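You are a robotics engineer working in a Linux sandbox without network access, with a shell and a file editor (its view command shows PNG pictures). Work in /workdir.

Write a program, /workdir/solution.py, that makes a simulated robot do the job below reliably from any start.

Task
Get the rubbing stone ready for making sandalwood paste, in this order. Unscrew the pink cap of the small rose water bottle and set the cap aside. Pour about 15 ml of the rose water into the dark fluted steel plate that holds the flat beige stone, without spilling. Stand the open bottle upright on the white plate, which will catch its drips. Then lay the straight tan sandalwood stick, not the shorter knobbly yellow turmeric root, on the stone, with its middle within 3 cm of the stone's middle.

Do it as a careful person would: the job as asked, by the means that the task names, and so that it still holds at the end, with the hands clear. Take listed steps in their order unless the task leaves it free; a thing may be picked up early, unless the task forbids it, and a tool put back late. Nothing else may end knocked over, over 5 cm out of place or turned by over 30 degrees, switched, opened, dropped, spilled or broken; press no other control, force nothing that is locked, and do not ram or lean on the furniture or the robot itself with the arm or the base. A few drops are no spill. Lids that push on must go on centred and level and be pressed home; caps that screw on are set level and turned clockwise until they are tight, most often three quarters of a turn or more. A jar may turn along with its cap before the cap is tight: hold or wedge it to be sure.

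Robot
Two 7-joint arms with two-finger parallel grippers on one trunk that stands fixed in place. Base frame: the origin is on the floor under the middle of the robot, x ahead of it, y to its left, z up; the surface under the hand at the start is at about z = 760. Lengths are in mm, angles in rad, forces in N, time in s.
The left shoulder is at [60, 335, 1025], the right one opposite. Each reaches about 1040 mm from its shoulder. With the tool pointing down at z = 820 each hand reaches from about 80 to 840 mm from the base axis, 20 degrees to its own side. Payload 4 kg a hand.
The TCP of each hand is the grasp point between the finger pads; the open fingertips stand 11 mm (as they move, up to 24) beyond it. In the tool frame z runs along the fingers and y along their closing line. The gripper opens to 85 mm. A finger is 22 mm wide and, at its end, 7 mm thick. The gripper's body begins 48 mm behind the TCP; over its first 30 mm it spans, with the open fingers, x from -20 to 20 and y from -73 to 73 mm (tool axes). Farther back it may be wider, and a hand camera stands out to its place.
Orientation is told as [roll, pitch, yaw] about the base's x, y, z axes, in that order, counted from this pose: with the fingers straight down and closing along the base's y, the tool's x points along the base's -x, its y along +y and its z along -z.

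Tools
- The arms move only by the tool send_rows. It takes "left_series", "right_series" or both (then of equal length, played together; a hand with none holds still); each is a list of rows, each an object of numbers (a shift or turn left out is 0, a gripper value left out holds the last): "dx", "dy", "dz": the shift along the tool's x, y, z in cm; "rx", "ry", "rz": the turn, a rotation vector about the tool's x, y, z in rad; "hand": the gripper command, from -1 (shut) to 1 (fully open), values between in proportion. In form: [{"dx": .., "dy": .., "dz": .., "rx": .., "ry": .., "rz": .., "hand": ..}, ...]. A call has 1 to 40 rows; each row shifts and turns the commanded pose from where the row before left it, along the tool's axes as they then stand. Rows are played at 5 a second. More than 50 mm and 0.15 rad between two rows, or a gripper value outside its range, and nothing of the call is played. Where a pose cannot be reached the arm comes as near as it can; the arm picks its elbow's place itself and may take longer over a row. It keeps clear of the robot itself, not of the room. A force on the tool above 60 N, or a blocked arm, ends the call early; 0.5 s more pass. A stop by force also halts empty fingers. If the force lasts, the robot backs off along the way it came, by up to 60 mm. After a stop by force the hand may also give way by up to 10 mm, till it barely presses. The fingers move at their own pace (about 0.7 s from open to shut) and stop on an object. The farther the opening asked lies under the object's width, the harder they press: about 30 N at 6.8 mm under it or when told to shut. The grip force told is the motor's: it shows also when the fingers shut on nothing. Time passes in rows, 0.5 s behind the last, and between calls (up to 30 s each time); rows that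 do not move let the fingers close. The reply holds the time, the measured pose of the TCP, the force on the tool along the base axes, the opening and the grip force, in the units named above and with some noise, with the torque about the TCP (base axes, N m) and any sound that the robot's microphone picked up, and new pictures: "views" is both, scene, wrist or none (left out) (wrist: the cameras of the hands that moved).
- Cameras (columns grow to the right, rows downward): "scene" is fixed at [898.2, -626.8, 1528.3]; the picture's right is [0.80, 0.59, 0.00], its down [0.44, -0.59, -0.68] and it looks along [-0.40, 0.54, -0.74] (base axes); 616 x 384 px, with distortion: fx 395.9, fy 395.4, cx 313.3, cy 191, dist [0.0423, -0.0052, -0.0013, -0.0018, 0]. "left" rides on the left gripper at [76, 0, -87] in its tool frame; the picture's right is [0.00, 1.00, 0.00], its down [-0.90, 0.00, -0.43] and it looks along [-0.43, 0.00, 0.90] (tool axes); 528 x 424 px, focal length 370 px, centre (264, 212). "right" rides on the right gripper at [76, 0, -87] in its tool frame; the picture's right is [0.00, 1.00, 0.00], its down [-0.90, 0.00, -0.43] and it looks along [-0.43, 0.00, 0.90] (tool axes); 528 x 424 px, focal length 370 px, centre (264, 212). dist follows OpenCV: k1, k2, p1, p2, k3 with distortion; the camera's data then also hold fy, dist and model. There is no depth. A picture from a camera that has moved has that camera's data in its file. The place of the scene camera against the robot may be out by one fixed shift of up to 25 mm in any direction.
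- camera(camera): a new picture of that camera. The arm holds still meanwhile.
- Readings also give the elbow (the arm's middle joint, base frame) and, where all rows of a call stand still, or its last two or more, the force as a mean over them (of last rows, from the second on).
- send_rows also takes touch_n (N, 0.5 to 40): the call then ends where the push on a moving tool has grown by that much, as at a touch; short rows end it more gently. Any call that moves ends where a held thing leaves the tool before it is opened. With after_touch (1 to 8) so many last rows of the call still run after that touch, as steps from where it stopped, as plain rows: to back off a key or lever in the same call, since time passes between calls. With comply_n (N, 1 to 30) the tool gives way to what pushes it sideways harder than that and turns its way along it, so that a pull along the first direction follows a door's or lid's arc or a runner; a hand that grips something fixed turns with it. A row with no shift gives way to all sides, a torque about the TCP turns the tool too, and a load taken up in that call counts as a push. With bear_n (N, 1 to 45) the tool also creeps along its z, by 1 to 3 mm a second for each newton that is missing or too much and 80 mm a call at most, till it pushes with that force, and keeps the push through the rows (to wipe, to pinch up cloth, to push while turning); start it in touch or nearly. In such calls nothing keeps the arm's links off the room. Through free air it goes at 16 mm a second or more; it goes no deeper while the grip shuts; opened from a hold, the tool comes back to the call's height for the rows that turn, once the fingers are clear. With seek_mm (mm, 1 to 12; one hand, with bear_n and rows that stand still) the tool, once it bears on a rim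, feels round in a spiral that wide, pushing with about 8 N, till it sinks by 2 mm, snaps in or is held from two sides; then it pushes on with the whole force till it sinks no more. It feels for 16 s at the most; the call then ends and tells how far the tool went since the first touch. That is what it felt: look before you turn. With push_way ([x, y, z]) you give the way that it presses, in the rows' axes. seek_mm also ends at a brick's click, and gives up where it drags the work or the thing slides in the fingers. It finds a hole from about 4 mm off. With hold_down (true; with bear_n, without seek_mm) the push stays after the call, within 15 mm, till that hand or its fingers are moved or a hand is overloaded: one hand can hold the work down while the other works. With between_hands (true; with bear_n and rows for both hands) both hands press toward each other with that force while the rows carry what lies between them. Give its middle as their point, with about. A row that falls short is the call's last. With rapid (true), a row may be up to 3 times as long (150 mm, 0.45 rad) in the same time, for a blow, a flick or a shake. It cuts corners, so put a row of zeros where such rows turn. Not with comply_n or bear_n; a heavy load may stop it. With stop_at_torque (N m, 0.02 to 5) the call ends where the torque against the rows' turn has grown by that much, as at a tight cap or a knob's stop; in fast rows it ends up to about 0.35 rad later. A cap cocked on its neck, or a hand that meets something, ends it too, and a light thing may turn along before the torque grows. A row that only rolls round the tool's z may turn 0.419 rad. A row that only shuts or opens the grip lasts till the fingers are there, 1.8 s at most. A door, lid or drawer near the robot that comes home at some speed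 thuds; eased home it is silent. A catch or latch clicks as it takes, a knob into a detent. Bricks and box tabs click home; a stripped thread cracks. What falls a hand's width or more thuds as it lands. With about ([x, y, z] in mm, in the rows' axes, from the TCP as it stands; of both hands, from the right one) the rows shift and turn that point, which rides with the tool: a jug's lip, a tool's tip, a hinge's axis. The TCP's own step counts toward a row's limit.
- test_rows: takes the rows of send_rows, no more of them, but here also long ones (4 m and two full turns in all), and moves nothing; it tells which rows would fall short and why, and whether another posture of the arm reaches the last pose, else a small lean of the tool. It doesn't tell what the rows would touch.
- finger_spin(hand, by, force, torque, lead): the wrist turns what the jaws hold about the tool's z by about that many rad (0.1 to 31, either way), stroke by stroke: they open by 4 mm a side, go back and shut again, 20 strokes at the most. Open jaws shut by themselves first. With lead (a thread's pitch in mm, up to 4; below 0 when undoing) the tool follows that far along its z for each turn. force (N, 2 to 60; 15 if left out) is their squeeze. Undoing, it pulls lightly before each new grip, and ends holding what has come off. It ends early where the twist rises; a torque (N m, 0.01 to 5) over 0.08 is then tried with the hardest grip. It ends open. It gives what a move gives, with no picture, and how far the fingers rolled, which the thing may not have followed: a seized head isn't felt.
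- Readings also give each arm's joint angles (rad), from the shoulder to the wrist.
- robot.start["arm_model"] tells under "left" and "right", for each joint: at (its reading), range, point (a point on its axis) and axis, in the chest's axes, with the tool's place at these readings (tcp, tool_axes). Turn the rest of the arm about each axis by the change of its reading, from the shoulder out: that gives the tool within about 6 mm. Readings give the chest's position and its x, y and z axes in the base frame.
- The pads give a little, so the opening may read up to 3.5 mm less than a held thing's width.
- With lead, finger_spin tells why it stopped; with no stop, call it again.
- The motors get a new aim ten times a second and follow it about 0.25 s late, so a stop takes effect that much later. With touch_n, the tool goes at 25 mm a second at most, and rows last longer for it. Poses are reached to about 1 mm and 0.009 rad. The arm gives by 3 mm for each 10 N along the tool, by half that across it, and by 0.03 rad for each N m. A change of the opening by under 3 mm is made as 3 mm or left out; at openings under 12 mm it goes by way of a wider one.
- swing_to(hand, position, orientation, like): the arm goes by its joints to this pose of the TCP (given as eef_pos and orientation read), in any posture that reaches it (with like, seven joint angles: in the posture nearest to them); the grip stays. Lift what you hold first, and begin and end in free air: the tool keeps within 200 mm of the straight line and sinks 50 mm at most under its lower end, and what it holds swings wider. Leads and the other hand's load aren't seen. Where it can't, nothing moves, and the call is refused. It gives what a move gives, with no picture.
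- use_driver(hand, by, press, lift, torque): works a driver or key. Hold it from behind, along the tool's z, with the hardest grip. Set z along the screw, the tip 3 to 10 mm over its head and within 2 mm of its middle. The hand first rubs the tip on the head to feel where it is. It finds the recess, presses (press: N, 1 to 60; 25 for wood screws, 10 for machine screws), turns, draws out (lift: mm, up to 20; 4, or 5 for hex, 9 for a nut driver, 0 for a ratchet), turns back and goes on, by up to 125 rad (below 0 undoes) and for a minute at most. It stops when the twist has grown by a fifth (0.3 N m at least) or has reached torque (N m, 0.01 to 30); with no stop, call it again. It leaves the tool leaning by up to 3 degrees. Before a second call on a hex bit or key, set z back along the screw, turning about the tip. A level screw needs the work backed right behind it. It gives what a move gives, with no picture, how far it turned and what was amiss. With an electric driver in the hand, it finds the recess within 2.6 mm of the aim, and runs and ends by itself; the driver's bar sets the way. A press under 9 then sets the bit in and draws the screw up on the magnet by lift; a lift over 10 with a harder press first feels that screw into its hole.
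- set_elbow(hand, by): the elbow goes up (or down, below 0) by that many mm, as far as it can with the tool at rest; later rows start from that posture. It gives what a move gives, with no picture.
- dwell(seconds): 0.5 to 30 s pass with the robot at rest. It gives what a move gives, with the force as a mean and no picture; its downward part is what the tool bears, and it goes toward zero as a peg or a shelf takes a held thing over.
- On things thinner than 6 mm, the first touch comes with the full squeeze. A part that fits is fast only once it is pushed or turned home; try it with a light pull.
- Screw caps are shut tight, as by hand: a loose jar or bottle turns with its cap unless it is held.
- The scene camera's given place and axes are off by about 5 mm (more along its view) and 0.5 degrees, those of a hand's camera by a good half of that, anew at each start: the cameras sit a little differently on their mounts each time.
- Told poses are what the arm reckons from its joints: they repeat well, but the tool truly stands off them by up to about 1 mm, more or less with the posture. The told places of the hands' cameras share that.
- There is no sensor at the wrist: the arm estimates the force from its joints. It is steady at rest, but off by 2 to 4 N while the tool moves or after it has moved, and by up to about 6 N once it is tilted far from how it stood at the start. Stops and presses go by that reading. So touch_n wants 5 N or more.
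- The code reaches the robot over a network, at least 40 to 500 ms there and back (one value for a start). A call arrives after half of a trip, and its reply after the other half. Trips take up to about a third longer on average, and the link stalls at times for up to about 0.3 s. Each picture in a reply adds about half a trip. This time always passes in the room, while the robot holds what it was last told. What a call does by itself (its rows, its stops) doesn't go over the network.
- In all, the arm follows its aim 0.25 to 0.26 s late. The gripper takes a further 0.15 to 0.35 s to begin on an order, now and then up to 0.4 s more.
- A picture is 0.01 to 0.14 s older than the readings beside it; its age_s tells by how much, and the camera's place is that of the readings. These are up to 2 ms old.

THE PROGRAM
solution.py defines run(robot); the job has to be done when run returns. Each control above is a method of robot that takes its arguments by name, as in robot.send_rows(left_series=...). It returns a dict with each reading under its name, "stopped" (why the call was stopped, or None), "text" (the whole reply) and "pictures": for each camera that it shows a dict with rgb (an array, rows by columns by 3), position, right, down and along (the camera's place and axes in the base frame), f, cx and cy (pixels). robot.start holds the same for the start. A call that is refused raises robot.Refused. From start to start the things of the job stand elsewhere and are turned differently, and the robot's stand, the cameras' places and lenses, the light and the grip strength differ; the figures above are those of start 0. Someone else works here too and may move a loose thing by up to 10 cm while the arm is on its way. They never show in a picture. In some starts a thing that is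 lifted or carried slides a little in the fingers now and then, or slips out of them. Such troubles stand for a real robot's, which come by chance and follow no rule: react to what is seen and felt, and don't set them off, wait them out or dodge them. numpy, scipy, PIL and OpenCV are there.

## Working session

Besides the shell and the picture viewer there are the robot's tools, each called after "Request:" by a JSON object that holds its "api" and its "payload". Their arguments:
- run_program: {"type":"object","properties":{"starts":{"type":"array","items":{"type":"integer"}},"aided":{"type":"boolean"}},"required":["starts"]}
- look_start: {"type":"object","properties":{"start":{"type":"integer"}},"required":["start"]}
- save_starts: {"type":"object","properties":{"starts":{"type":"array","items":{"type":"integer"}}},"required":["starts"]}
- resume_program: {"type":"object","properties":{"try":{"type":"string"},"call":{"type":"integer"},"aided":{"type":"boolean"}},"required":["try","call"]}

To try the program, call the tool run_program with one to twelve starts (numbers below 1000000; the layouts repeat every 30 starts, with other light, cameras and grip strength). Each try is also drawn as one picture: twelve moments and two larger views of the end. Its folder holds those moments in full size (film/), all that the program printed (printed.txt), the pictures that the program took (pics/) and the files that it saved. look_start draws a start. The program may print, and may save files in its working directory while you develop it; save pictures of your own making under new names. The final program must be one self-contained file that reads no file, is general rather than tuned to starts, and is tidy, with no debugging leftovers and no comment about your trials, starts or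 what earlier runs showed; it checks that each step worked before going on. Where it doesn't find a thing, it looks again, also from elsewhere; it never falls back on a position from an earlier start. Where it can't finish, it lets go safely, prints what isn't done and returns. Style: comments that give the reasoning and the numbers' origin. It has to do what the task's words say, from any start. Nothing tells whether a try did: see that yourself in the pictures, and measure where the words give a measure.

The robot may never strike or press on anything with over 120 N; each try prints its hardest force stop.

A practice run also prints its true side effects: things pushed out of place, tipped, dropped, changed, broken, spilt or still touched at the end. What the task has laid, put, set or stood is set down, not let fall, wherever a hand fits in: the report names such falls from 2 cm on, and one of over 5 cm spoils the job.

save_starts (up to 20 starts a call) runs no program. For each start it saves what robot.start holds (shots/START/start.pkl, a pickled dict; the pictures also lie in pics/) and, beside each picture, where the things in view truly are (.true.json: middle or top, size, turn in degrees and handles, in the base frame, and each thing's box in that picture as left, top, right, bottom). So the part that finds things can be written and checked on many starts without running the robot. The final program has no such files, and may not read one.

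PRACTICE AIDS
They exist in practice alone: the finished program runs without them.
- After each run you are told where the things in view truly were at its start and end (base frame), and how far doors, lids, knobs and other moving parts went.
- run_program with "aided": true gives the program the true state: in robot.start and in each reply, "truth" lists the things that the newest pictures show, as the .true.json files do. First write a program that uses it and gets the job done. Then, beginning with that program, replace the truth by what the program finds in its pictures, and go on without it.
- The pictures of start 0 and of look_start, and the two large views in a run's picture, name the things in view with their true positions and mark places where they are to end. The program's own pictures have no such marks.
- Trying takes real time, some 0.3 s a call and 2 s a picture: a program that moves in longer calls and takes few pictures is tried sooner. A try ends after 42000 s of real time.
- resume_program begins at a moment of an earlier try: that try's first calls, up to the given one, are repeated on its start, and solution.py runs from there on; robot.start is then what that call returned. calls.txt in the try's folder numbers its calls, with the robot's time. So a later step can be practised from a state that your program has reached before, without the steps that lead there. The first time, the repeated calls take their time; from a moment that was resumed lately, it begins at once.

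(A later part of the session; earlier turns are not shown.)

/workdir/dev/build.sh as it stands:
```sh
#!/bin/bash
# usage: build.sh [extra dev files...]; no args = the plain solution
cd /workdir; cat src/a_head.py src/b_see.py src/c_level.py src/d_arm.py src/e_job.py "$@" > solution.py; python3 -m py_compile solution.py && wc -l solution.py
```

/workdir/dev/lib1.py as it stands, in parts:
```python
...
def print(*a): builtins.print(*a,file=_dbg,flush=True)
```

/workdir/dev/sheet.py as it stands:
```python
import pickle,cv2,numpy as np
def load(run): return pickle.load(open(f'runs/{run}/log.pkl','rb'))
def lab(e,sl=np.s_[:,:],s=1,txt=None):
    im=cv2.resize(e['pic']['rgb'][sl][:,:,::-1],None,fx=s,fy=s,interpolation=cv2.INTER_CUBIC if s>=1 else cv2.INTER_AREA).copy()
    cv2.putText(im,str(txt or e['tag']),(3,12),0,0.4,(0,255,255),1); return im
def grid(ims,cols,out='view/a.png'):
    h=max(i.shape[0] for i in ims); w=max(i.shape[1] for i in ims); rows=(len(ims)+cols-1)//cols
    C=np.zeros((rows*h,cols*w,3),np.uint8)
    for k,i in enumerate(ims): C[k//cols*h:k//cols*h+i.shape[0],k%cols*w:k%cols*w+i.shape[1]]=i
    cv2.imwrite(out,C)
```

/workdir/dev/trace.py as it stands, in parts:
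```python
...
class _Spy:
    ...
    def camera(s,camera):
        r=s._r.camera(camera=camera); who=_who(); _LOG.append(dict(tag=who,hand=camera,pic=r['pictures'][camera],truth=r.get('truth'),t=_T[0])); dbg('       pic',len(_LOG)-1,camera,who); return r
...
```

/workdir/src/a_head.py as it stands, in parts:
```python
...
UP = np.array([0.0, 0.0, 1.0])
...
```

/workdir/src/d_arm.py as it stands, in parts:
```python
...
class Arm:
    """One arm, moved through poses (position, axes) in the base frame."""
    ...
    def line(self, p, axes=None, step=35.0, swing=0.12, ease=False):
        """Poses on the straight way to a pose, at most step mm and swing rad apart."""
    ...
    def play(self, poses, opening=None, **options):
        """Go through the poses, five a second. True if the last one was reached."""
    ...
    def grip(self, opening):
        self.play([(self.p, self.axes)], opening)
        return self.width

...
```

Request:
{"api": "run_program", "payload": {"starts": [61,62,64,67,68,69], "aided": true}}

```text
start 61: the program ran to its end; ended at 317 s after 139 calls; force stops 0; side effects: none; picture: runs/025_start61/film.png
truly, at the start (base frame, mm): rose water bottle middle [605.0, 175.0, 821.0], turned 4.0 degrees; fluted steel plate middle [775.0, 149.0, 771.0], turned -90.0 degrees; side plate middle [487.0, -248.0, 770.0], turned 71.0 degrees; sandalwood stick middle [676.0, 15.0, 768.0], turned 0.0 degrees; rubbing stone top [768.0, 141.0, 775.0], turned -90.0 degrees; lid middle [605.0, 175.0, 878.0], turned 4.0 degrees; small steel bowl middle [745.0, -105.0, 775.0], turned -90.0 degrees; face-pack spatula middle [745.0, -186.0, 764.0], turned 7.0 degrees; right table drawer middle [577.0, -165.0, 645.0], slid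 to 0.0 (shut 0.0, open 300.0); almond middle [695.0, 364.0, 764.0], turned -50.0 degrees; teaspoon middle [755.0, -235.0, 767.0], turned -4.0 degrees
truly, at the end (base frame, mm): rose water bottle middle [489.0, -248.0, 828.0], turned 0.0 degrees; fluted steel plate middle [775.0, 149.0, 771.0], turned -90.0 degrees; side plate middle [487.0, -248.0, 770.0], turned 71.0 degrees; sandalwood stick middle [776.0, 144.0, 783.0], turned -15.0 degrees; rubbing stone top [768.0, 141.0, 775.0], turned -90.0 degrees; lid middle [549.0, 400.0, 768.0], turned -107.0 degrees; wide steel bowl middle [745.0, 425.0, 776.0], turned -90.0 degrees; almond middle [748.0, 441.0, 768.0], turned 80.0 degrees; nutmeg middle [770.0, 570.0, 769.0], turned -70.0 degrees; almond middle [695.0, 364.0, 764.0], turned -50.0 degrees; hand mirror middle [740.0, 750.0, 766.0], turned -82.0 degrees; turmeric root middle [865.0, 450.0, 767.0], turned -25.0 degrees
truly, parts that move: right table drawer slides from 0 (shut) to 300 (open) mm: 0 at the start, 0 to 0 on the way, 0 at the end; dial turns from 0 (shut) to 355 (open) degrees: 0 at the start, 0 to 0 on the way, 0 at the end
   fake shift [-55.9  76.    0. ]
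   fake shift [-75.7 -22.    0. ]
   fake shift [-21.2  63.7   0. ]
Tilted to 87.6 degrees: the level went from 51.2 to 40.1 mm.
Poured 14.0 ml.
   fake shift [-85.8  20.6   0. ]
   fake shift [-96.2  -5.9   0. ]
The stick lies 1 mm from the stone's middle.
Done.

start 62: the program ran to its end; ended at 289 s after 139 calls; force stops 0; side effects: none; picture: runs/025_start62/film.png
truly, at the start (base frame, mm): rose water bottle middle [497.0, -91.0, 821.0], turned -155.0 degrees; fluted steel plate middle [725.0, 199.0, 771.0], turned -90.0 degrees; side plate middle [435.0, -342.0, 770.0], turned -99.0 degrees; sandalwood stick middle [656.0, 23.0, 768.0], turned 0.0 degrees; rubbing stone top [718.0, 191.0, 775.0], turned -90.0 degrees; lid middle [497.0, -91.0, 878.0], turned -155.0 degrees; lid middle [750.0, -270.0, 800.0], turned -90.0 degrees; face-pack spatula middle [695.0, -136.0, 764.0], turned 7.0 degrees; teaspoon middle [705.0, -185.0, 767.0], turned -4.0 degrees; little glass jar middle [750.0, -270.0, 781.0], turned -90.0 degrees; sponge middle [710.0, -430.0, 776.0]; small steel bowl middle [695.0, -55.0, 775.0], turned -90.0 degrees; rubbing stone middle [725.0, 192.0, 769.0], turned -90.0 degrees
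truly, at the end (base frame, mm): rose water bottle middle [436.0, -344.0, 828.0], turned -158.0 degrees; fluted steel plate middle [725.0, 199.0, 771.0], turned -90.0 degrees; side plate middle [435.0, -342.0, 770.0], turned -99.0 degrees; sandalwood stick middle [727.0, 194.0, 783.0], turned -12.0 degrees; rubbing stone top [718.0, 191.0, 775.0], turned -90.0 degrees; wide steel bowl middle [695.0, 475.0, 776.0], turned -90.0 degrees; almond middle [645.0, 414.0, 764.0], turned -50.0 degrees; lid middle [539.0, 400.0, 768.0], turned 76.0 degrees; nutmeg middle [720.0, 620.0, 769.0], turned -70.0 degrees; turmeric root middle [815.0, 500.0, 767.0], turned -25.0 degrees; hand mirror middle [690.0, 800.0, 766.0], turned -82.0 degrees; sponge middle [710.0, -430.0, 776.0]; lid middle [750.0, -270.0, 800.0], turned -90.0 degrees
truly, parts that move: dial turns from 0 (shut) to 355 (open) degrees: 0 at the start, 0 to 0 on the way, 0 at the end
   fake shift [-46.3 -64.    0. ]
   fake shift [85.7 48.6  0. ]
   fake shift [-88.1  32.7   0. ]
Tilted to 89.1 degrees: the level went from 46.0 to 33.1 mm.
Poured 16.2 ml.
   fake shift [ 79.5 -31.    0. ]
   fake shift [-15.6  60.4   0. ]
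The stick lies 1 mm from the stone's middle.
Done.

start 64: the program ran to its end; ended at 277 s after 138 calls; force stops 0; side effects: none; picture: runs/025_start64/film.png
truly, at the start (base frame, mm): rose water bottle middle [583.0, 72.0, 821.0], turned -12.0 degrees; fluted steel plate middle [775.0, 199.0, 771.0], turned -90.0 degrees; side plate middle [551.0, -345.0, 770.0], turned 16.0 degrees; sandalwood stick middle [822.0, 19.0, 768.0], turned 0.0 degrees; rubbing stone top [768.0, 191.0, 775.0], turned -90.0 degrees; lid middle [583.0, 72.0, 878.0], turned -12.0 degrees; face-pack spatula middle [745.0, -136.0, 764.0], turned 7.0 degrees; small steel bowl middle [745.0, -55.0, 775.0], turned -90.0 degrees; right table drawer middle [577.0, -115.0, 645.0], slid to 0.0 (shut 0.0, open 300.0); teaspoon middle [755.0, -185.0, 767.0], turned -4.0 degrees
truly, at the end (base frame, mm): rose water bottle middle [551.0, -345.0, 828.0], turned -34.0 degrees; fluted steel plate middle [775.0, 199.0, 771.0], turned -90.0 degrees; side plate middle [551.0, -345.0, 770.0], turned 16.0 degrees; sandalwood stick middle [773.0, 194.0, 783.0], turned -11.0 degrees; rubbing stone top [768.0, 191.0, 775.0], turned -90.0 degrees; lid middle [549.0, 399.0, 768.0], turned -130.0 degrees; wide steel bowl middle [745.0, 475.0, 776.0], turned -90.0 degrees; almond middle [695.0, 414.0, 764.0], turned -50.0 degrees; nutmeg middle [770.0, 620.0, 769.0], turned -70.0 degrees; turmeric root middle [865.0, 500.0, 767.0], turned -25.0 degrees; hand mirror middle [740.0, 800.0, 766.0], turned -82.0 degrees
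truly, parts that move: right table drawer slides from 0 (shut) to 300 (open) mm: 0 at the start, 0 to 0 on the way, 0 at the end; left table drawer slides from 0 (shut) to 300 (open) mm: 0 at the start, 0 to 0 on the way, 0 at the end; dial turns from 0 (shut) to 355 (open) degrees: 0 at the start, 0 to 0 on the way, 0 at the end
   fake shift [-27.1 -80.2   0. ]
   fake shift [-82.5 -31.8   0. ]
   fake shift [-93.   25.4   0. ]
Tilted to 88.5 degrees: the level went from 48.3 to 36.3 mm.
Poured 15.1 ml.
   fake shift [39.9 48.6  0. ]
   fake shift [-60.1  31.7   0. ]
The stick lies 3 mm from the stone's middle.
Done.

start 67: the program ran to its end; ended at 198 s after 83 calls; force stops 0; side effects: rose water tipped; spilled 21 ml or g; something was spilt; rose water bottle was let fall 3 cm into its place; picture: runs/025_start67/film.png
truly, at the start (base frame, mm): rose water bottle middle [436.0, -104.0, 821.0], turned -79.0 degrees; fluted steel plate middle [725.0, 199.0, 771.0], turned -90.0 degrees; side plate middle [401.0, -324.0, 770.0], turned -90.0 degrees; sandalwood stick middle [642.0, 29.0, 768.0], turned 0.0 degrees; rubbing stone top [718.0, 191.0, 775.0], turned -90.0 degrees; lid middle [436.0, -104.0, 878.0], turned -79.0 degrees; rubbing stone middle [725.0, 192.0, 769.0], turned -90.0 degrees; lid middle [750.0, -270.0, 800.0], turned -90.0 degrees; face-pack spatula middle [695.0, -136.0, 764.0], turned 7.0 degrees; almond middle [645.0, 414.0, 764.0], turned -50.0 degrees; little glass jar middle [750.0, -270.0, 781.0], turned -90.0 degrees; teaspoon middle [705.0, -185.0, 767.0], turned -4.0 degrees; sponge middle [710.0, -430.0, 776.0]; small steel bowl middle [695.0, -55.0, 775.0], turned -90.0 degrees; part-rubbed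 almond middle [710.0, 450.0, 768.0], turned -91.0 degrees; almond middle [695.0, 461.0, 768.0], turned -70.0 degrees
truly, at the end (base frame, mm): rose water bottle middle [439.0, -32.0, 781.0], turned -1.0 degrees; fluted steel plate middle [725.0, 199.0, 771.0], turned -90.0 degrees; side plate middle [401.0, -324.0, 770.0], turned -90.0 degrees; sandalwood stick middle [642.0, 29.0, 768.0], turned 0.0 degrees; rubbing stone top [718.0, 191.0, 775.0], turned -90.0 degrees; wide steel bowl middle [695.0, 475.0, 776.0], turned -90.0 degrees; almond middle [645.0, 414.0, 764.0], turned -50.0 degrees; lid middle [536.0, 392.0, 768.0], turned 172.0 degrees; nutmeg middle [720.0, 620.0, 769.0], turned -70.0 degrees; turmeric root middle [815.0, 500.0, 767.0], turned -25.0 degrees; hand mirror middle [690.0, 800.0, 766.0], turned -82.0 degrees; sponge middle [710.0, -430.0, 776.0]; lid middle [750.0, -270.0, 800.0], turned -90.0 degrees
   fake shift [48.4 72.3  0. ]
   fake shift [-43.6  70.7   0. ]
   fake shift [-89.5  -2.8   0. ]
The bottle has slipped in the jaws: standing it down and taking it anew.
Stopped, as the bottle was not found. Not done: pour 15 ml into the steel plate; stand the bottle on the white plate; lay the stick on the stone.

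start 68: the program ran to its end; ended at 333 s after 169 calls; force stops 0; side effects: none; picture: runs/025_start68/film.png
truly, at the start (base frame, mm): rose water bottle middle [496.0, 107.0, 821.0], turned 112.0 degrees; fluted steel plate middle [725.0, 199.0, 771.0], turned -90.0 degrees; side plate middle [456.0, -344.0, 770.0], turned -100.0 degrees; sandalwood stick middle [747.0, 42.0, 768.0], turned 0.0 degrees; rubbing stone top [718.0, 191.0, 775.0], turned -90.0 degrees; lid middle [496.0, 107.0, 878.0], turned 112.0 degrees; almond middle [645.0, 414.0, 764.0], turned -50.0 degrees; rubbing stone middle [725.0, 192.0, 769.0], turned -90.0 degrees; wide steel bowl middle [695.0, 475.0, 776.0], turned -90.0 degrees; part-rubbed almond middle [710.0, 450.0, 768.0], turned -91.0 degrees; small steel bowl middle [695.0, -55.0, 775.0], turned -90.0 degrees; face-pack spatula middle [695.0, -136.0, 764.0], turned 7.0 degrees; almond middle [650.0, 561.0, 764.0], turned 30.0 degrees; teaspoon middle [705.0, -185.0, 767.0], turned -4.0 degrees
truly, at the end (base frame, mm): rose water bottle middle [456.0, -345.0, 828.0], turned 105.0 degrees; fluted steel plate middle [725.0, 199.0, 771.0], turned -90.0 degrees; side plate middle [456.0, -344.0, 770.0], turned -100.0 degrees; sandalwood stick middle [728.0, 194.0, 783.0], turned -12.0 degrees; rubbing stone top [718.0, 191.0, 775.0], turned -90.0 degrees; almond middle [650.0, 561.0, 764.0], turned 30.0 degrees; wide steel bowl middle [695.0, 475.0, 776.0], turned -90.0 degrees; almond middle [645.0, 414.0, 764.0], turned -50.0 degrees; lid middle [539.0, 400.0, 768.0], turned -72.0 degrees; nutmeg middle [720.0, 620.0, 769.0], turned -70.0 degrees; turmeric root middle [815.0, 500.0, 767.0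], turned -25.0 degrees; hand mirror middle [690.0, 800.0, 766.0], turned -82.0 degrees; sponge middle [710.0, -430.0, 776.0]; lid middle [750.0, -270.0, 800.0], turned -90.0 degrees
truly, parts that move: dial turns from 0 (shut) to 355 (open) degrees: 0 at the start, 0 to 0 on the way, 0 at the end
   fake shift [-61.6  65.5   0. ]
   fake shift [32.2 57.7  0. ]
   fake shift [-63.  -62.8   0. ]
The cap is not in the fingers: looking for it.
Tilted to 86.8 degrees: the level went from 53.9 to 40.4 mm.
Poured 17.0 ml.
   fake shift [-57.3  55.3   0. ]
   fake shift [47.4 87.   0. ]
The stick lies 4 mm from the stone's middle.
Done.

start 69: the program ran to its end; ended at 273 s after 137 calls; force stops 0; side effects: none; picture: runs/025_start69/film.png
truly, at the start (base frame, mm): rose water bottle middle [649.0, 158.0, 821.0], turned 103.0 degrees; fluted steel plate middle [825.0, 149.0, 771.0], turned -90.0 degrees; side plate middle [613.0, -367.0, 770.0], turned -176.0 degrees; sandalwood stick middle [708.0, -37.0, 768.0], turned 0.0 degrees; rubbing stone top [818.0, 141.0, 775.0], turned -90.0 degrees; lid middle [649.0, 158.0, 878.0], turned 103.0 degrees; almond middle [745.0, 364.0, 764.0], turned -50.0 degrees
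truly, at the end (base frame, mm): rose water bottle middle [614.0, -368.0, 828.0], turned 69.0 degrees; fluted steel plate middle [825.0, 149.0, 771.0], turned -90.0 degrees; side plate middle [613.0, -367.0, 770.0], turned -176.0 degrees; sandalwood stick middle [832.0, 140.0, 783.0], turned -14.0 degrees; rubbing stone top [818.0, 141.0, 775.0], turned -90.0 degrees; lid middle [550.0, 399.0, 768.0], turned -20.0 degrees; almond middle [750.0, 511.0, 764.0], turned 30.0 degrees; almond middle [780.0, 428.0, 768.0], turned 105.0 degrees; wide steel bowl middle [795.0, 425.0, 776.0], turned -90.0 degrees; almond middle [798.0, 441.0, 768.0], turned 80.0 degrees; almond middle [745.0, 364.0, 764.0], turned -50.0 degrees; almond middle [795.0, 411.0, 768.0], turned -70.0 degrees; nutmeg middle [820.0, 570.0, 769.0], turned -70.0 degrees; almond middle [815.0, 424.0, 768.0], turned -85.0 degrees; hand mirror middle [790.0, 750.0, 766.0], turned -82.0 degrees; left table drawer middle [627.0, 465.0, 645.0], slid to 0.0 (shut 0.0, open 300.0)
truly, parts that move: dial turns from 0 (shut) to 355 (open) degrees: 0 at the start, 0 to 0 on the way, 0 at the end; left table drawer slides from 0 (shut) to 300 (open) mm: 0 at the start, 0 to 0 on the way, 0 at the end
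   fake shift [49.3 72.5  0. ]
   fake shift [-23.2  55.7   0. ]
   fake shift [23.4 68.9  0. ]
Tilted to 86.3 degrees: the level went from 55.6 to 43.6 mm.
Poured 15.1 ml.
   fake shift [-6.5 82.8  0. ]
   fake shift [84.5 15.   0. ]
The stick lies 9 mm from the stone's middle.
Done.
```

```bash
cd /workdir; sed -n '/set_cap_aside ok/,$p' runs/025_start67/dbg.txt | sed 's/ q \[[^]]*\]//' | cut -c1-330 | sed -n 6,45p; cat runs/025_start67/calls.txt | sed -n 48,66p | cut -c1-160; ls runs/025_start67 runs/025_start67/film
```

```text
       pic 12 left set_cap_aside
          find_pink -> [535.1 392.9 760. ]
 146.8 l set_cap_aside ok [ 537.4  391.8 1020.2] e [-0.4 -0.6  0.2] w 49.9 F [-0.7, -0.4, 0.3] 
 149.5 l swing [ 599.5  520.1 1060.1] 
       pic 13 right with_bottle/lift/check_ring
          fit_ring -> [ 0.6 -3.6 85.6 39.6]
 151.8 r lift/carry/play_holding NO [ 434.8 -106.6  866.7] e [0.1 0.1 0. ] w 0.0 F [1.3, -0.3, -1.5] ['stopped in row 4 (right hand): the held thing left the tool; the commanded pose is now the measured one']
 152.8 r with_bottle/release_bottle ok [ 434.8 -106.6  866.6] e [ 0.   0.  -0.1] w 0.0 F [1.3, -0.2, -1.4] 
 154.8 r with_bottle/release_bottle/back_off ok [ 434.8 -106.6  866.6] e [0. 0. 0.] w 85.1 F [1.0, -0.3, -1.5] 
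 156.5 r with_bottle/release_bottle/back_off ok [ 431.1 -160.8  881.9] e [0.2 0.7 0.3] w 85.1 F [1.7, 0.9, -2.3] 
 158.3 r with_bottle/release_bottle/back_off ok [ 431.1 -161.7  989.9] e [ 0.  -0.9 -0.1] w 85.1 F [1.2, -0.6, 1.1] 
 159.9 r with_bottle/grasp_bottle/close_in ok [ 424.9 -256.2  989. ] e [0.  0.1 0. ] w 85.1 F [2.0, 1.7, -0.6] 
       pic 14 right with_bottle/grasp_bottle/close_in
          find_pink -> None
 161.3 r with_bottle/grasp_bottle/back_off ok [ 424.9 -255.8  988.8] e [ 0.   0.4 -0.2] w 85.1 F [2.1, 1.5, -0.5] 
 162.5 r with_bottle/grasp_bottle/back_off ok [ 425.1 -256.1  989.9] e [ 0.2 -0.3 -0.1] w 85.1 F [1.9, 1.2, -1.2] 
 163.7 r with_bottle/grasp_bottle ok [ 425. -256. 1020.] e [-0.1  0.1  0. ] w 85.1 F [0.3, 1.6, 0.7] 
 165.3 r swing [ 420.2 -400.8 1080.5] 
 170.1 l with_bottle/grasp_bottle/find_bottle ok [ 403.5 -107.1 1138.3] e [-0.1 -0.5 -0.5] w 85.1 F [0.1, 0.4, -2.3] 
       pic 15 left with_bottle/grasp_bottle/find_bottle
          find_pink -> None
 173.9 l with_bottle/grasp_bottle/find_bottle ok [ 709.8  130.  1137.8] e [ 1.  0. -1.] w 85.1 F [0.0, 0.5, -1.5] 
       pic 16 left with_bottle/grasp_bottle/find_bottle
          find_pink -> None
 176.9 l with_bottle/grasp_bottle/find_bottle ok [ 467.7   70.2 1139.3] e [-1.1  0.2  0.5] w 85.1 F [0.9, 1.0, -1.1] 
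       pic 17 left with_bottle/grasp_bottle/find_bottle
          find_pink -> None
 180.1 l with_bottle/grasp_bottle/find_bottle ok [ 661.   -93.7 1134.8] e [ 0.6 -0.5 -0.2] w 85.1 F [0.6, 1.3, -1.9] 
       pic 18 left with_bottle/grasp_bottle/find_bottle
          find_pink -> None
 182.9 l with_bottle/grasp_bottle/find_bottle ok [ 437.8 -169.9 1139. ] e [-1.   0.1  0.2] w 84.8 F [-0.4, 0.3, -0.9] 
       pic 19 left with_bottle/grasp_bottle/find_bottle
          find_pink -> None
 186.7 l with_bottle/grasp_bottle/find_bottle ok [ 439.6  250.4 1140. ] e [0.8 0.4 1.2] w 85.1 F [-0.1, 0.5, -1.1] 
       pic 20 left with_bottle/grasp_bottle/find_bottle
          find_pink -> None
 189.5 l with_bottle/grasp_bottle/find_bottle ok [ 619.9  379.4 1138.3] e [ 1.1 -0.6 -0.5] w 84.8 F [1.0, 0.9, -2.1] 
       pic 21 left with_bottle/grasp_bottle/find_bottle
          find_pink -> None
 193.3 l with_bottle/grasp_bottle/find_bottle ok [ 768.8   37.4 1135.9] e [-1.  -0.4  0.9] w 85.1 F [0.5, 0.3, -2.0] 
48 141.2 s send_rows
49 142.8 s send_rows
50 144.5 s send_rows
51 144.8 s camera
52 146.8 s send_rows
53 149.5 s swing_to
54 149.8 s camera
55 151.8 s send_rows
56 152.8 s send_rows
57 154.8 s send_rows
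58 156.5 s send_rows
59 158.3 s send_rows
60 159.9 s send_rows
61 160.2 s camera
62 161.3 s send_rows
63 162.5 s send_rows
64 163.7 s send_rows
65 165.3 s swing_to
66 170.1 s send_rows
runs/025_start67:
calls.txt
dbg.txt
film
film.png
log.pkl
pics
printed.txt
solution.py

runs/025_start67/film:
00_0s.png
01_16s.png
02_33s.png
03_45s.png
04_59s.png
05_71s.png
06_87s.png
07_125s.png
08_145s.png
09_161s.png
10_180s.png
11_198s.png
```

```bash
cd /workdir; grep -H "held thing left\|heard\|thud" runs/*/dbg.txt runs/*/printed.txt | sed 's/ q \[[^]]*\]//; s/the commanded pose is now.*//; s/runs\///; s/.dbg.txt//' | cut -c1-230; grep -H "slid by" runs/*/printed.txt; ls -d runs/01[3-9]* runs/02* | wc -l
```

```text
019_start1: 120.6 r lift/carry/play_holding NO [605.1 167.3 869.1] e [0.4 0.8 2.6] w 30.0 F [-0.7, 0.8, 3.1] ['stopped in row 4 (right hand): the held thing left the tool; 
019_start19: 123.2 r lift/carry/play_holding NO [492.6 190.  872.4] e [-0.6  1.7  6.9] w 25.5 F [-1.5, -0.3, 7.5] ['stopped in row 4 (right hand): the held thing left the tool; 
020_start11: 123.4 l set_cap_aside/<genexpr> NO [479.5 412.3 956.1] e [-0.5  0.3  1.2] w 0.0 F [-0.1, -0.2, 0.3] ['heard: thud', 'stopped in row 15 (left hand): the held thing left the tool; 
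023_start38: 132.5 l set_cap_aside NO [541.7 399.9 800.8] e [ 0.2 -0.5  0.8] w 0.0 F [0.6, -0.2, 0.5] ['stopped in row 3 (left hand): the held thing left the tool; 
023_start38: 205.8 r lift/carry/play_holding NO [494.6 100.8 869.2] e [-0.3  0.5  2.4] w 31.1 F [-2.5, -1.3, 1.1] ['stopped in row 4 (right hand): the held thing left the tool; 
025_start67: 151.8 r lift/carry/play_holding NO [ 434.8 -106.6  866.7] e [0.1 0.1 0. ] w 0.0 F [1.3, -0.3, -1.5] ['stopped in row 4 (right hand): the held thing left the tool; 
025_start68: 126.1 l set_cap_aside NO [532.3 367.4 822.4] e [ -5.7 -32.6   0.4] w 0.0 F [-0.3, -1.1, 0.0] ['stopped in row 18 (left hand): the held thing left the tool; 
runs/019_start11/printed.txt:The bottle has slid by 6 mm and 5 degrees: taking it anew.
runs/021_start36/printed.txt:The bottle has slid by 6 mm and 7 degrees: taking it anew.
51
```

```bash
cd /workdir; python - <<'E'
import sys; sys.path.insert(0,'dev')
from sheet import *
L=load('025_start67')
grid([lab(L[i],s=.8,txt=f'{i} '+L[i]['tag'][-25:]) for i in(13,14,15)],3)
for i in (13,14,15): print([t for t in L[i]['truth'] if 'rose' in t['name']])
E
```

```text
[{'name': 'rose water bottle', 'centre': [435.0, -104.0, 822.0], 'size': [42.0, 42.0, 123.0], 'yaw': -78.0, 'tilt': 1, 'foot_top_z': [760.0, 884.0]}]
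[{'name': 'rose water bottle', 'centre': [439.0, -32.0, 781.0], 'size': [42.0, 42.0, 123.0], 'yaw': -1.0, 'tilt': 90, 'foot_top_z': [755.0, 807.0]}]
[{'name': 'rose water bottle', 'centre': [439.0, -32.0, 781.0], 'size': [42.0, 42.0, 123.0], 'yaw': -1.0, 'tilt': 90, 'foot_top_z': [755.0, 807.0]}]
```

View /workdir/view/a.png

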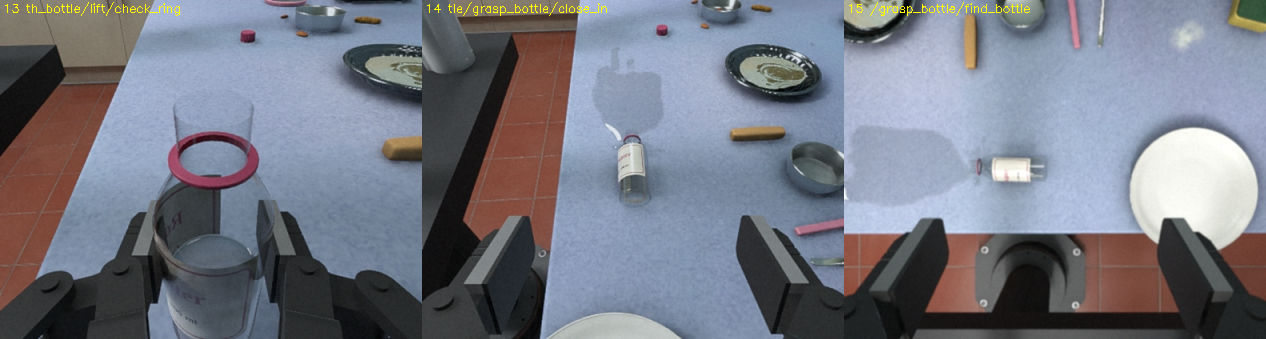

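```bash
cd /workdir; cat > dev/slip_test.py <<'E'

def run(robot):
    r=Arm(robot,'right')
    if OPENING is not None:
        r.grip(OPENING)
    print('before',r.p,r.width)
    pose=(r.p+42*UP,r.axes)
    rep=[]
    note=r.note
    def n(x): rep.append(x); return note(x)
    r.note=n
    ok=r.play(r.line(*pose,step=24,swing=.08,ease=True)+[pose])
    print('lift',ok,r.p,r.width,rep[-1]['right_grip_force'],r.stopped)
    for k in range(2):
        c=robot.camera(camera='right')
        print([(t['centre'],t.get('tilt')) for t in c['truth'] if 'rose' in t['name']],c['right_grip_width'])
        robot.dwell(seconds=1)
E
echo "OPENING=None" > dev/o.py; dev/build.sh dev/o.py dev/slip_test.py
```

```text
1231 solution.py
```

Request:
{"api": "resume_program", "payload": {"try": "025_start67", "call": 54, "aided": true}}

```text
start 67: the program crashed; ended at 152 s after 2 calls; force stops 0; side effects: rose water is still touched; picture: runs/026_start67/film.png
truly, at the start (base frame, mm): rose water bottle middle [436.0, -104.0, 821.0], turned -79.0 degrees; fluted steel plate middle [725.0, 199.0, 771.0], turned -90.0 degrees; side plate middle [401.0, -324.0, 770.0], turned -90.0 degrees; sandalwood stick middle [642.0, 29.0, 768.0], turned 0.0 degrees; rubbing stone top [718.0, 191.0, 775.0], turned -90.0 degrees; lid middle [436.0, -104.0, 878.0], turned -79.0 degrees; rubbing stone middle [725.0, 192.0, 769.0], turned -90.0 degrees; lid middle [750.0, -270.0, 800.0], turned -90.0 degrees; face-pack spatula middle [695.0, -136.0, 764.0], turned 7.0 degrees; almond middle [645.0, 414.0, 764.0], turned -50.0 degrees; little glass jar middle [750.0, -270.0, 781.0], turned -90.0 degrees; teaspoon middle [705.0, -185.0, 767.0], turned -4.0 degrees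; sponge middle [710.0, -430.0, 776.0]; small steel bowl middle [695.0, -55.0, 775.0], turned -90.0 degrees; part-rubbed almond middle [710.0, 450.0, 768.0], turned -91.0 degrees; almond middle [695.0, 461.0, 768.0], turned -70.0 degrees
truly, at the end (base frame, mm): rose water bottle middle [436.0, -99.0, 822.0], turned -78.0 degrees; fluted steel plate middle [725.0, 199.0, 771.0], turned -90.0 degrees; side plate middle [401.0, -324.0, 770.0], turned -90.0 degrees; sandalwood stick middle [642.0, 29.0, 768.0], turned 0.0 degrees; rubbing stone top [718.0, 191.0, 775.0], turned -90.0 degrees; face-pack spatula middle [695.0, -136.0, 764.0], turned 7.0 degrees; small steel bowl middle [695.0, -55.0, 775.0], turned -90.0 degrees; almond middle [650.0, 561.0, 764.0], turned 30.0 degrees; almond middle [680.0, 478.0, 768.0], turned 105.0 degrees; wide steel bowl middle [695.0, 475.0, 776.0], turned -90.0 degrees; almond middle [695.0, 461.0, 768.0], turned -70.0 degrees; almond middle [645.0, 414.0, 764.0], turned -50.0 degrees; almond middle [715.0, 474.0, 768.0], turned -85.0 degrees; teaspoon middle [705.0, -185.0, 767.0], turned -4.0 degrees; part-rubbed almond middle [710.0, 450.0, 768.0], turned -91.0 degrees; lid middle [536.0, 392.0, 768.0], turned 172.0 degrees
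before [ 435.  -106.8  824.3] 40.3
lift True [ 435.3 -106.7  867.9] 31.7 29.6 None
Traceback (most recent call last):
  File "solution.py", line 1230, in run
    print([(t['centre'],t.get('tilt')) for t in c['truth'] if 'rose' in t['name']],c['right_grip_width'])
                                                                                   ~^^^^^^^^^^^^^^^^^^^^
KeyError: 'right_grip_width'
```

```bash
cd /workdir; sed -i "s/,c\['right_grip_width'\])/,n(robot.dwell(seconds=0.5)) and r.width)/; s/^        robot.dwell(seconds=1)$//" dev/slip_test.py; cat >> dev/slip_test.py <<'E'
    r.grip(85); robot.dwell(seconds=1)
    c=robot.camera(camera='right')
    print('after opening',[(t['centre'],t.get('tilt')) for t in c['truth'] if 'rose' in t['name']])
E
echo "OPENING=38" > dev/o.py; dev/build.sh dev/o.py dev/slip_test.py
```

```text
1234 solution.py
```

Request:
{"api": "resume_program", "payload": {"try": "025_start67", "call": 54, "aided": true}}

```text
start 67: the program ran to its end; ended at 160 s after 9 calls; force stops 0; side effects: none; picture: runs/027_start67/film.png
truly, at the start (base frame, mm): rose water bottle middle [436.0, -104.0, 821.0], turned -79.0 degrees; fluted steel plate middle [725.0, 199.0, 771.0], turned -90.0 degrees; side plate middle [401.0, -324.0, 770.0], turned -90.0 degrees; sandalwood stick middle [642.0, 29.0, 768.0], turned 0.0 degrees; rubbing stone top [718.0, 191.0, 775.0], turned -90.0 degrees; lid middle [436.0, -104.0, 878.0], turned -79.0 degrees; rubbing stone middle [725.0, 192.0, 769.0], turned -90.0 degrees; lid middle [750.0, -270.0, 800.0], turned -90.0 degrees; face-pack spatula middle [695.0, -136.0, 764.0], turned 7.0 degrees; almond middle [645.0, 414.0, 764.0], turned -50.0 degrees; little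 glass jar middle [750.0, -270.0, 781.0], turned -90.0 degrees; teaspoon middle [705.0, -185.0, 767.0], turned -4.0 degrees; sponge middle [710.0, -430.0, 776.0]; small steel bowl middle [695.0, -55.0, 775.0], turned -90.0 degrees; part-rubbed almond middle [710.0, 450.0, 768.0], turned -91.0 degrees; almond middle [695.0, 461.0, 768.0], turned -70.0 degrees
truly, at the end (base frame, mm): rose water bottle middle [437.0, -100.0, 821.0], turned -81.0 degrees; fluted steel plate middle [725.0, 199.0, 771.0], turned -90.0 degrees; side plate middle [401.0, -324.0, 770.0], turned -90.0 degrees; sandalwood stick middle [642.0, 29.0, 768.0], turned 0.0 degrees; rubbing stone top [718.0, 191.0, 775.0], turned -90.0 degrees; face-pack spatula middle [695.0, -136.0, 764.0], turned 7.0 degrees; small steel bowl middle [695.0, -55.0, 775.0], turned -90.0 degrees; almond middle [650.0, 561.0, 764.0], turned 30.0 degrees; almond middle [680.0, 478.0, 768.0], turned 105.0 degrees; wide steel bowl middle [695.0, 475.0, 776.0], turned -90.0 degrees; almond middle [698.0, 491.0, 768.0], turned 80.0 degrees; almond middle [695.0, 461.0, 768.0], turned -70.0 degrees; almond middle [645.0, 414.0, 764.0], turned -50.0 degrees; almond middle [715.0, 474.0, 768.0], turned -85.0 degrees; teaspoon middle [705.0, -185.0, 767.0], turned -4.0 degrees; part-rubbed almond middle [710.0, 450.0, 768.0], turned -91.0 degrees
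before [ 434.7 -106.7  824.2] 40.3
lift False [ 435.1 -106.7  866.1] 38.4 0.1 stopped in row 4 (right hand): the held thing left the tool; the commanded pose is now the measured one
[([437.0, -100.0, 821.0], 0)] 38.4
[([437.0, -100.0, 821.0], 0)] 38.4
after opening [([437.0, -100.0, 821.0], 0)]
```

```bash
cd /workdir; for x in "019_start1 120.6" "019_start19 123.2" "023_start38 205.8"; do set -- $x; echo $1; grep -B1 " $2 s" runs/$1/calls.txt; done; sed -i 's/^    r=Arm(robot,.right.)$/    import time,random; time.sleep(random.random())\n    r=Arm(robot,"right")/' dev/slip_test.py; dev/build.sh dev/o.py dev/slip_test.py
```

```text
019_start1
48 119.2 s camera
49 120.6 s send_rows
019_start19
48 121.0 s camera
49 123.2 s send_rows
023_start38
82 203.4 s camera
83 205.8 s send_rows
1235 solution.py
```

Request:
{"api": "resume_program", "payload": {"try": "025_start67", "call": 54, "aided": true}}

```text
start 67: the program ran to its end; ended at 161 s after 9 calls; force stops 0; side effects: rose water bottle was let fall 2 cm into its place; picture: runs/028_start67/film.png
truly, at the start (base frame, mm): rose water bottle middle [436.0, -104.0, 821.0], turned -79.0 degrees; fluted steel plate middle [725.0, 199.0, 771.0], turned -90.0 degrees; side plate middle [401.0, -324.0, 770.0], turned -90.0 degrees; sandalwood stick middle [642.0, 29.0, 768.0], turned 0.0 degrees; rubbing stone top [718.0, 191.0, 775.0], turned -90.0 degrees; lid middle [436.0, -104.0, 878.0], turned -79.0 degrees; rubbing stone middle [725.0, 192.0, 769.0], turned -90.0 degrees; lid middle [750.0, -270.0, 800.0], turned -90.0 degrees; face-pack spatula middle [695.0, -136.0, 764.0], turned 7.0 degrees; almond middle [645.0, 414.0, 764.0], turned -50.0 degrees; little glass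 jar middle [750.0, -270.0, 781.0], turned -90.0 degrees; teaspoon middle [705.0, -185.0, 767.0], turned -4.0 degrees; sponge middle [710.0, -430.0, 776.0]; small steel bowl middle [695.0, -55.0, 775.0], turned -90.0 degrees; part-rubbed almond middle [710.0, 450.0, 768.0], turned -91.0 degrees; almond middle [695.0, 461.0, 768.0], turned -70.0 degrees
truly, at the end (base frame, mm): rose water bottle middle [436.0, -100.0, 821.0], turned -78.0 degrees; fluted steel plate middle [725.0, 199.0, 771.0], turned -90.0 degrees; side plate middle [401.0, -324.0, 770.0], turned -90.0 degrees; sandalwood stick middle [642.0, 29.0, 768.0], turned 0.0 degrees; rubbing stone top [718.0, 191.0, 775.0], turned -90.0 degrees; face-pack spatula middle [695.0, -136.0, 764.0], turned 7.0 degrees; small steel bowl middle [695.0, -55.0, 775.0], turned -90.0 degrees; almond middle [650.0, 561.0, 764.0], turned 30.0 degrees; almond middle [680.0, 478.0, 768.0], turned 105.0 degrees; wide steel bowl middle [695.0, 475.0, 776.0], turned -90.0 degrees; almond middle [698.0, 491.0, 768.0], turned 80.0 degrees; almond middle [695.0, 461.0, 768.0], turned -70.0 degrees; almond middle [645.0, 414.0, 764.0], turned -50.0 degrees; almond middle [715.0, 474.0, 768.0], turned -85.0 degrees; teaspoon middle [705.0, -185.0, 767.0], turned -4.0 degrees; part-rubbed almond middle [710.0, 450.0, 768.0], turned -91.0 degrees
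before [ 434.6 -106.7  824.2] 40.3
lift False [ 434.9 -106.7  866.4] 38.4 0.1 stopped in row 4 (right hand): the held thing left the tool; the commanded pose is now the measured one
[([436.0, -100.0, 821.0], 0)] 38.4
[([436.0, -100.0, 821.0], 0)] 38.4
after opening [([436.0, -100.0, 821.0], 0)]
```

Request:
{"api": "resume_program", "payload": {"try": "019_start1", "call": 48, "aided": true}}

```text
start 1: the program ran to its end; ended at 128 s after 9 calls; force stops 0; side effects: none; picture: runs/029_start1/film.png
truly, at the start (base frame, mm): rose water bottle middle [605.0, 175.0, 821.0], turned 4.0 degrees; fluted steel plate middle [775.0, 149.0, 771.0], turned -90.0 degrees; side plate middle [487.0, -248.0, 770.0], turned 71.0 degrees; sandalwood stick middle [676.0, 15.0, 768.0], turned 0.0 degrees; rubbing stone top [768.0, 141.0, 775.0], turned -90.0 degrees; lid middle [605.0, 175.0, 878.0], turned 4.0 degrees; almond middle [695.0, 364.0, 764.0], turned -50.0 degrees; almond middle [730.0, 428.0, 768.0], turned 105.0 degrees; almond middle [745.0, 411.0, 768.0], turned -70.0 degrees; wide steel bowl middle [745.0, 425.0, 776.0], turned -90.0 degrees; part-rubbed almond middle [760.0, 400.0, 768.0], turned -91.0 degrees; almond middle [748.0, 441.0, 768.0], turned 80.0 degrees; small steel bowl middle [745.0, -105.0, 775.0], turned -90.0 degrees
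truly, at the end (base frame, mm): rose water bottle middle [606.0, 174.0, 821.0], turned -3.0 degrees; fluted steel plate middle [775.0, 149.0, 771.0], turned -90.0 degrees; side plate middle [487.0, -248.0, 770.0], turned 71.0 degrees; sandalwood stick middle [676.0, 15.0, 768.0], turned 0.0 degrees; rubbing stone top [768.0, 141.0, 775.0], turned -90.0 degrees; lid middle [484.0, 401.0, 768.0], turned -147.0 degrees; rubbing stone middle [775.0, 142.0, 769.0], turned -90.0 degrees; almond middle [695.0, 364.0, 764.0], turned -50.0 degrees; almond middle [700.0, 511.0, 764.0], turned 30.0 degrees; almond middle [730.0, 428.0, 768.0], turned 105.0 degrees; wide steel bowl middle [745.0, 425.0, 776.0], turned -90.0 degrees; almond middle [748.0, 441.0, 768.0], turned 80.0 degrees; almond middle [765.0, 424.0, 768.0], turned -85.0 degrees; small steel bowl middle [745.0, -105.0, 775.0], turned -90.0 degrees; nutmeg middle [770.0, 570.0, 769.0], turned -70.0 degrees; face-pack spatula middle [745.0, -186.0, 764.0], turned 7.0 degrees
truly, parts that move: left table drawer slides from 0 (shut) to 300 (open) mm: 0 at the start, 0 to 0 on the way, 0 at the end; right table drawer slides from 0 (shut) to 300 (open) mm: 0 at the start, 0 to 0 on the way, 0 at the end
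before [604.6 166.6 824.3] 41.2
lift False [605.3 166.5 866.9] 36.8 0.1 stopped in row 4 (right hand): the held thing left the tool; the commanded pose is now the measured one
[([606.0, 174.0, 821.0], 0)] 36.8
[([606.0, 174.0, 821.0], 0)] 36.8
after opening [([606.0, 174.0, 821.0], 0)]
```

Request:
{"api": "resume_program", "payload": {"try": "019_start19", "call": 48, "aided": true}}

```text
start 19: the program ran to its end; ended at 132 s after 9 calls; force stops 0; side effects: none; picture: runs/030_start19/film.png
truly, at the start (base frame, mm): rose water bottle middle [495.0, 192.0, 821.0], turned 20.0 degrees; fluted steel plate middle [775.0, 149.0, 771.0], turned -90.0 degrees; side plate middle [551.0, -67.0, 770.0], turned -93.0 degrees; sandalwood stick middle [930.0, -20.0, 768.0], turned 0.0 degrees; rubbing stone top [768.0, 141.0, 775.0], turned -90.0 degrees; lid middle [495.0, 192.0, 878.0], turned 20.0 degrees; almond middle [695.0, 364.0, 764.0], turned -50.0 degrees; small steel bowl middle [745.0, -105.0, 775.0], turned -90.0 degrees; face-pack spatula middle [745.0, -186.0, 764.0], turned 7.0 degrees; rubbing stone middle [775.0, 142.0, 769.0], turned -90.0 degrees; almond middle [745.0, 411.0, 768.0], turned -70.0 degrees; wide steel bowl middle [745.0, 425.0, 776.0], turned -90.0 degrees; part-rubbed almond middle [760.0, 400.0, 768.0], turned -91.0 degrees; almond middle [748.0, 441.0, 768.0], turned 80.0 degrees; almond middle [765.0, 424.0, 768.0], turned -85.0 degrees; almond middle [700.0, 511.0, 764.0], turned 30.0 degrees
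truly, at the end (base frame, mm): rose water bottle middle [494.0, 192.0, 821.0], turned 22.0 degrees; fluted steel plate middle [775.0, 149.0, 771.0], turned -90.0 degrees; side plate middle [551.0, -67.0, 770.0], turned -93.0 degrees; sandalwood stick middle [930.0, -20.0, 768.0], turned 0.0 degrees; rubbing stone top [768.0, 141.0, 775.0], turned -90.0 degrees; lid middle [481.0, 401.0, 768.0], turned -129.0 degrees; almond middle [695.0, 364.0, 764.0], turned -50.0 degrees; almond middle [700.0, 511.0, 764.0], turned 30.0 degrees; wide steel bowl middle [745.0, 425.0, 776.0], turned -90.0 degrees; almond middle [748.0, 441.0, 768.0], turned 80.0 degrees; rubbing stone middle [775.0, 142.0, 769.0], turned -90.0 degrees; almond middle [765.0, 424.0, 768.0], turned -85.0 degrees; nutmeg middle [770.0, 570.0, 769.0], turned -70.0 degrees; small steel bowl middle [745.0, -105.0, 775.0], turned -90.0 degrees; turmeric root middle [865.0, 450.0, 767.0], turned -25.0 degrees; hand mirror middle [740.0, 750.0, 766.0], turned -82.0 degrees
before [493.2 188.2 823.2] 41.6
lift True [493.3 188.2 864.8] 41.3 18.3 None
[([494.0, 192.0, 836.0], 0)] 41.3
[([494.0, 192.0, 836.0], 0)] 41.3
after opening [([494.0, 192.0, 821.0], 0)]
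```

Request:
{"api": "resume_program", "payload": {"try": "023_start38", "call": 82, "aided": true}}

```text
start 38: the program ran to its end; ended at 215 s after 9 calls; force stops 0; side effects: rose water bottle was let fall 2 cm into its place; picture: runs/031_start38/film.png
truly, at the start (base frame, mm): rose water bottle middle [496.0, 107.0, 821.0], turned 112.0 degrees; fluted steel plate middle [725.0, 199.0, 771.0], turned -90.0 degrees; side plate middle [456.0, -344.0, 770.0], turned -100.0 degrees; sandalwood stick middle [747.0, 42.0, 768.0], turned 0.0 degrees; rubbing stone top [718.0, 191.0, 775.0], turned -90.0 degrees; lid middle [496.0, 107.0, 878.0], turned 112.0 degrees; rubbing stone middle [725.0, 192.0, 769.0], turned -90.0 degrees; almond middle [645.0, 414.0, 764.0], turned -50.0 degrees; face-pack spatula middle [695.0, -136.0, 764.0], turned 7.0 degrees; almond middle [695.0, 461.0, 768.0], turned -70.0 degrees; almond middle [680.0, 478.0, 768.0], turned 105.0 degrees; small steel bowl middle [695.0, -55.0, 775.0], turned -90.0 degrees; wide steel bowl middle [695.0, 475.0, 776.0], turned -90.0 degrees; almond middle [698.0, 491.0, 768.0], turned 80.0 degrees; almond middle [715.0, 474.0, 768.0], turned -85.0 degrees; teaspoon middle [705.0, -185.0, 767.0], turned -4.0 degrees
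truly, at the end (base frame, mm): rose water bottle middle [499.0, 109.0, 821.0], turned 118.0 degrees; fluted steel plate middle [725.0, 199.0, 771.0], turned -90.0 degrees; side plate middle [456.0, -344.0, 770.0], turned -100.0 degrees; sandalwood stick middle [747.0, 42.0, 768.0], turned 0.0 degrees; rubbing stone top [718.0, 191.0, 775.0], turned -90.0 degrees; rubbing stone middle [725.0, 192.0, 769.0], turned -90.0 degrees; small steel bowl middle [695.0, -55.0, 775.0], turned -90.0 degrees; almond middle [650.0, 561.0, 764.0], turned 30.0 degrees; almond middle [680.0, 478.0, 768.0], turned 105.0 degrees; wide steel bowl middle [695.0, 475.0, 776.0], turned -90.0 degrees; almond middle [698.0, 491.0, 768.0], turned 80.0 degrees; almond middle [695.0, 461.0, 768.0], turned -70.0 degrees; almond middle [645.0, 414.0, 764.0], turned -50.0 degrees; almond middle [715.0, 474.0, 768.0], turned -85.0 degrees; lid middle [541.0, 400.0, 768.0], turned -117.0 degrees; face-pack spatula middle [695.0, -136.0, 764.0], turned 7.0 degrees
before [494.8 100.3 823.9] 40.9
lift False [495.3 100.7 865.9] 38.0 0.0 stopped in row 4 (right hand): the held thing left the tool; the commanded pose is now the measured one
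[([499.0, 109.0, 821.0], 0)] 38.0
[([499.0, 109.0, 821.0], 0)] 38.0
after opening [([499.0, 109.0, 821.0], 0)]
```

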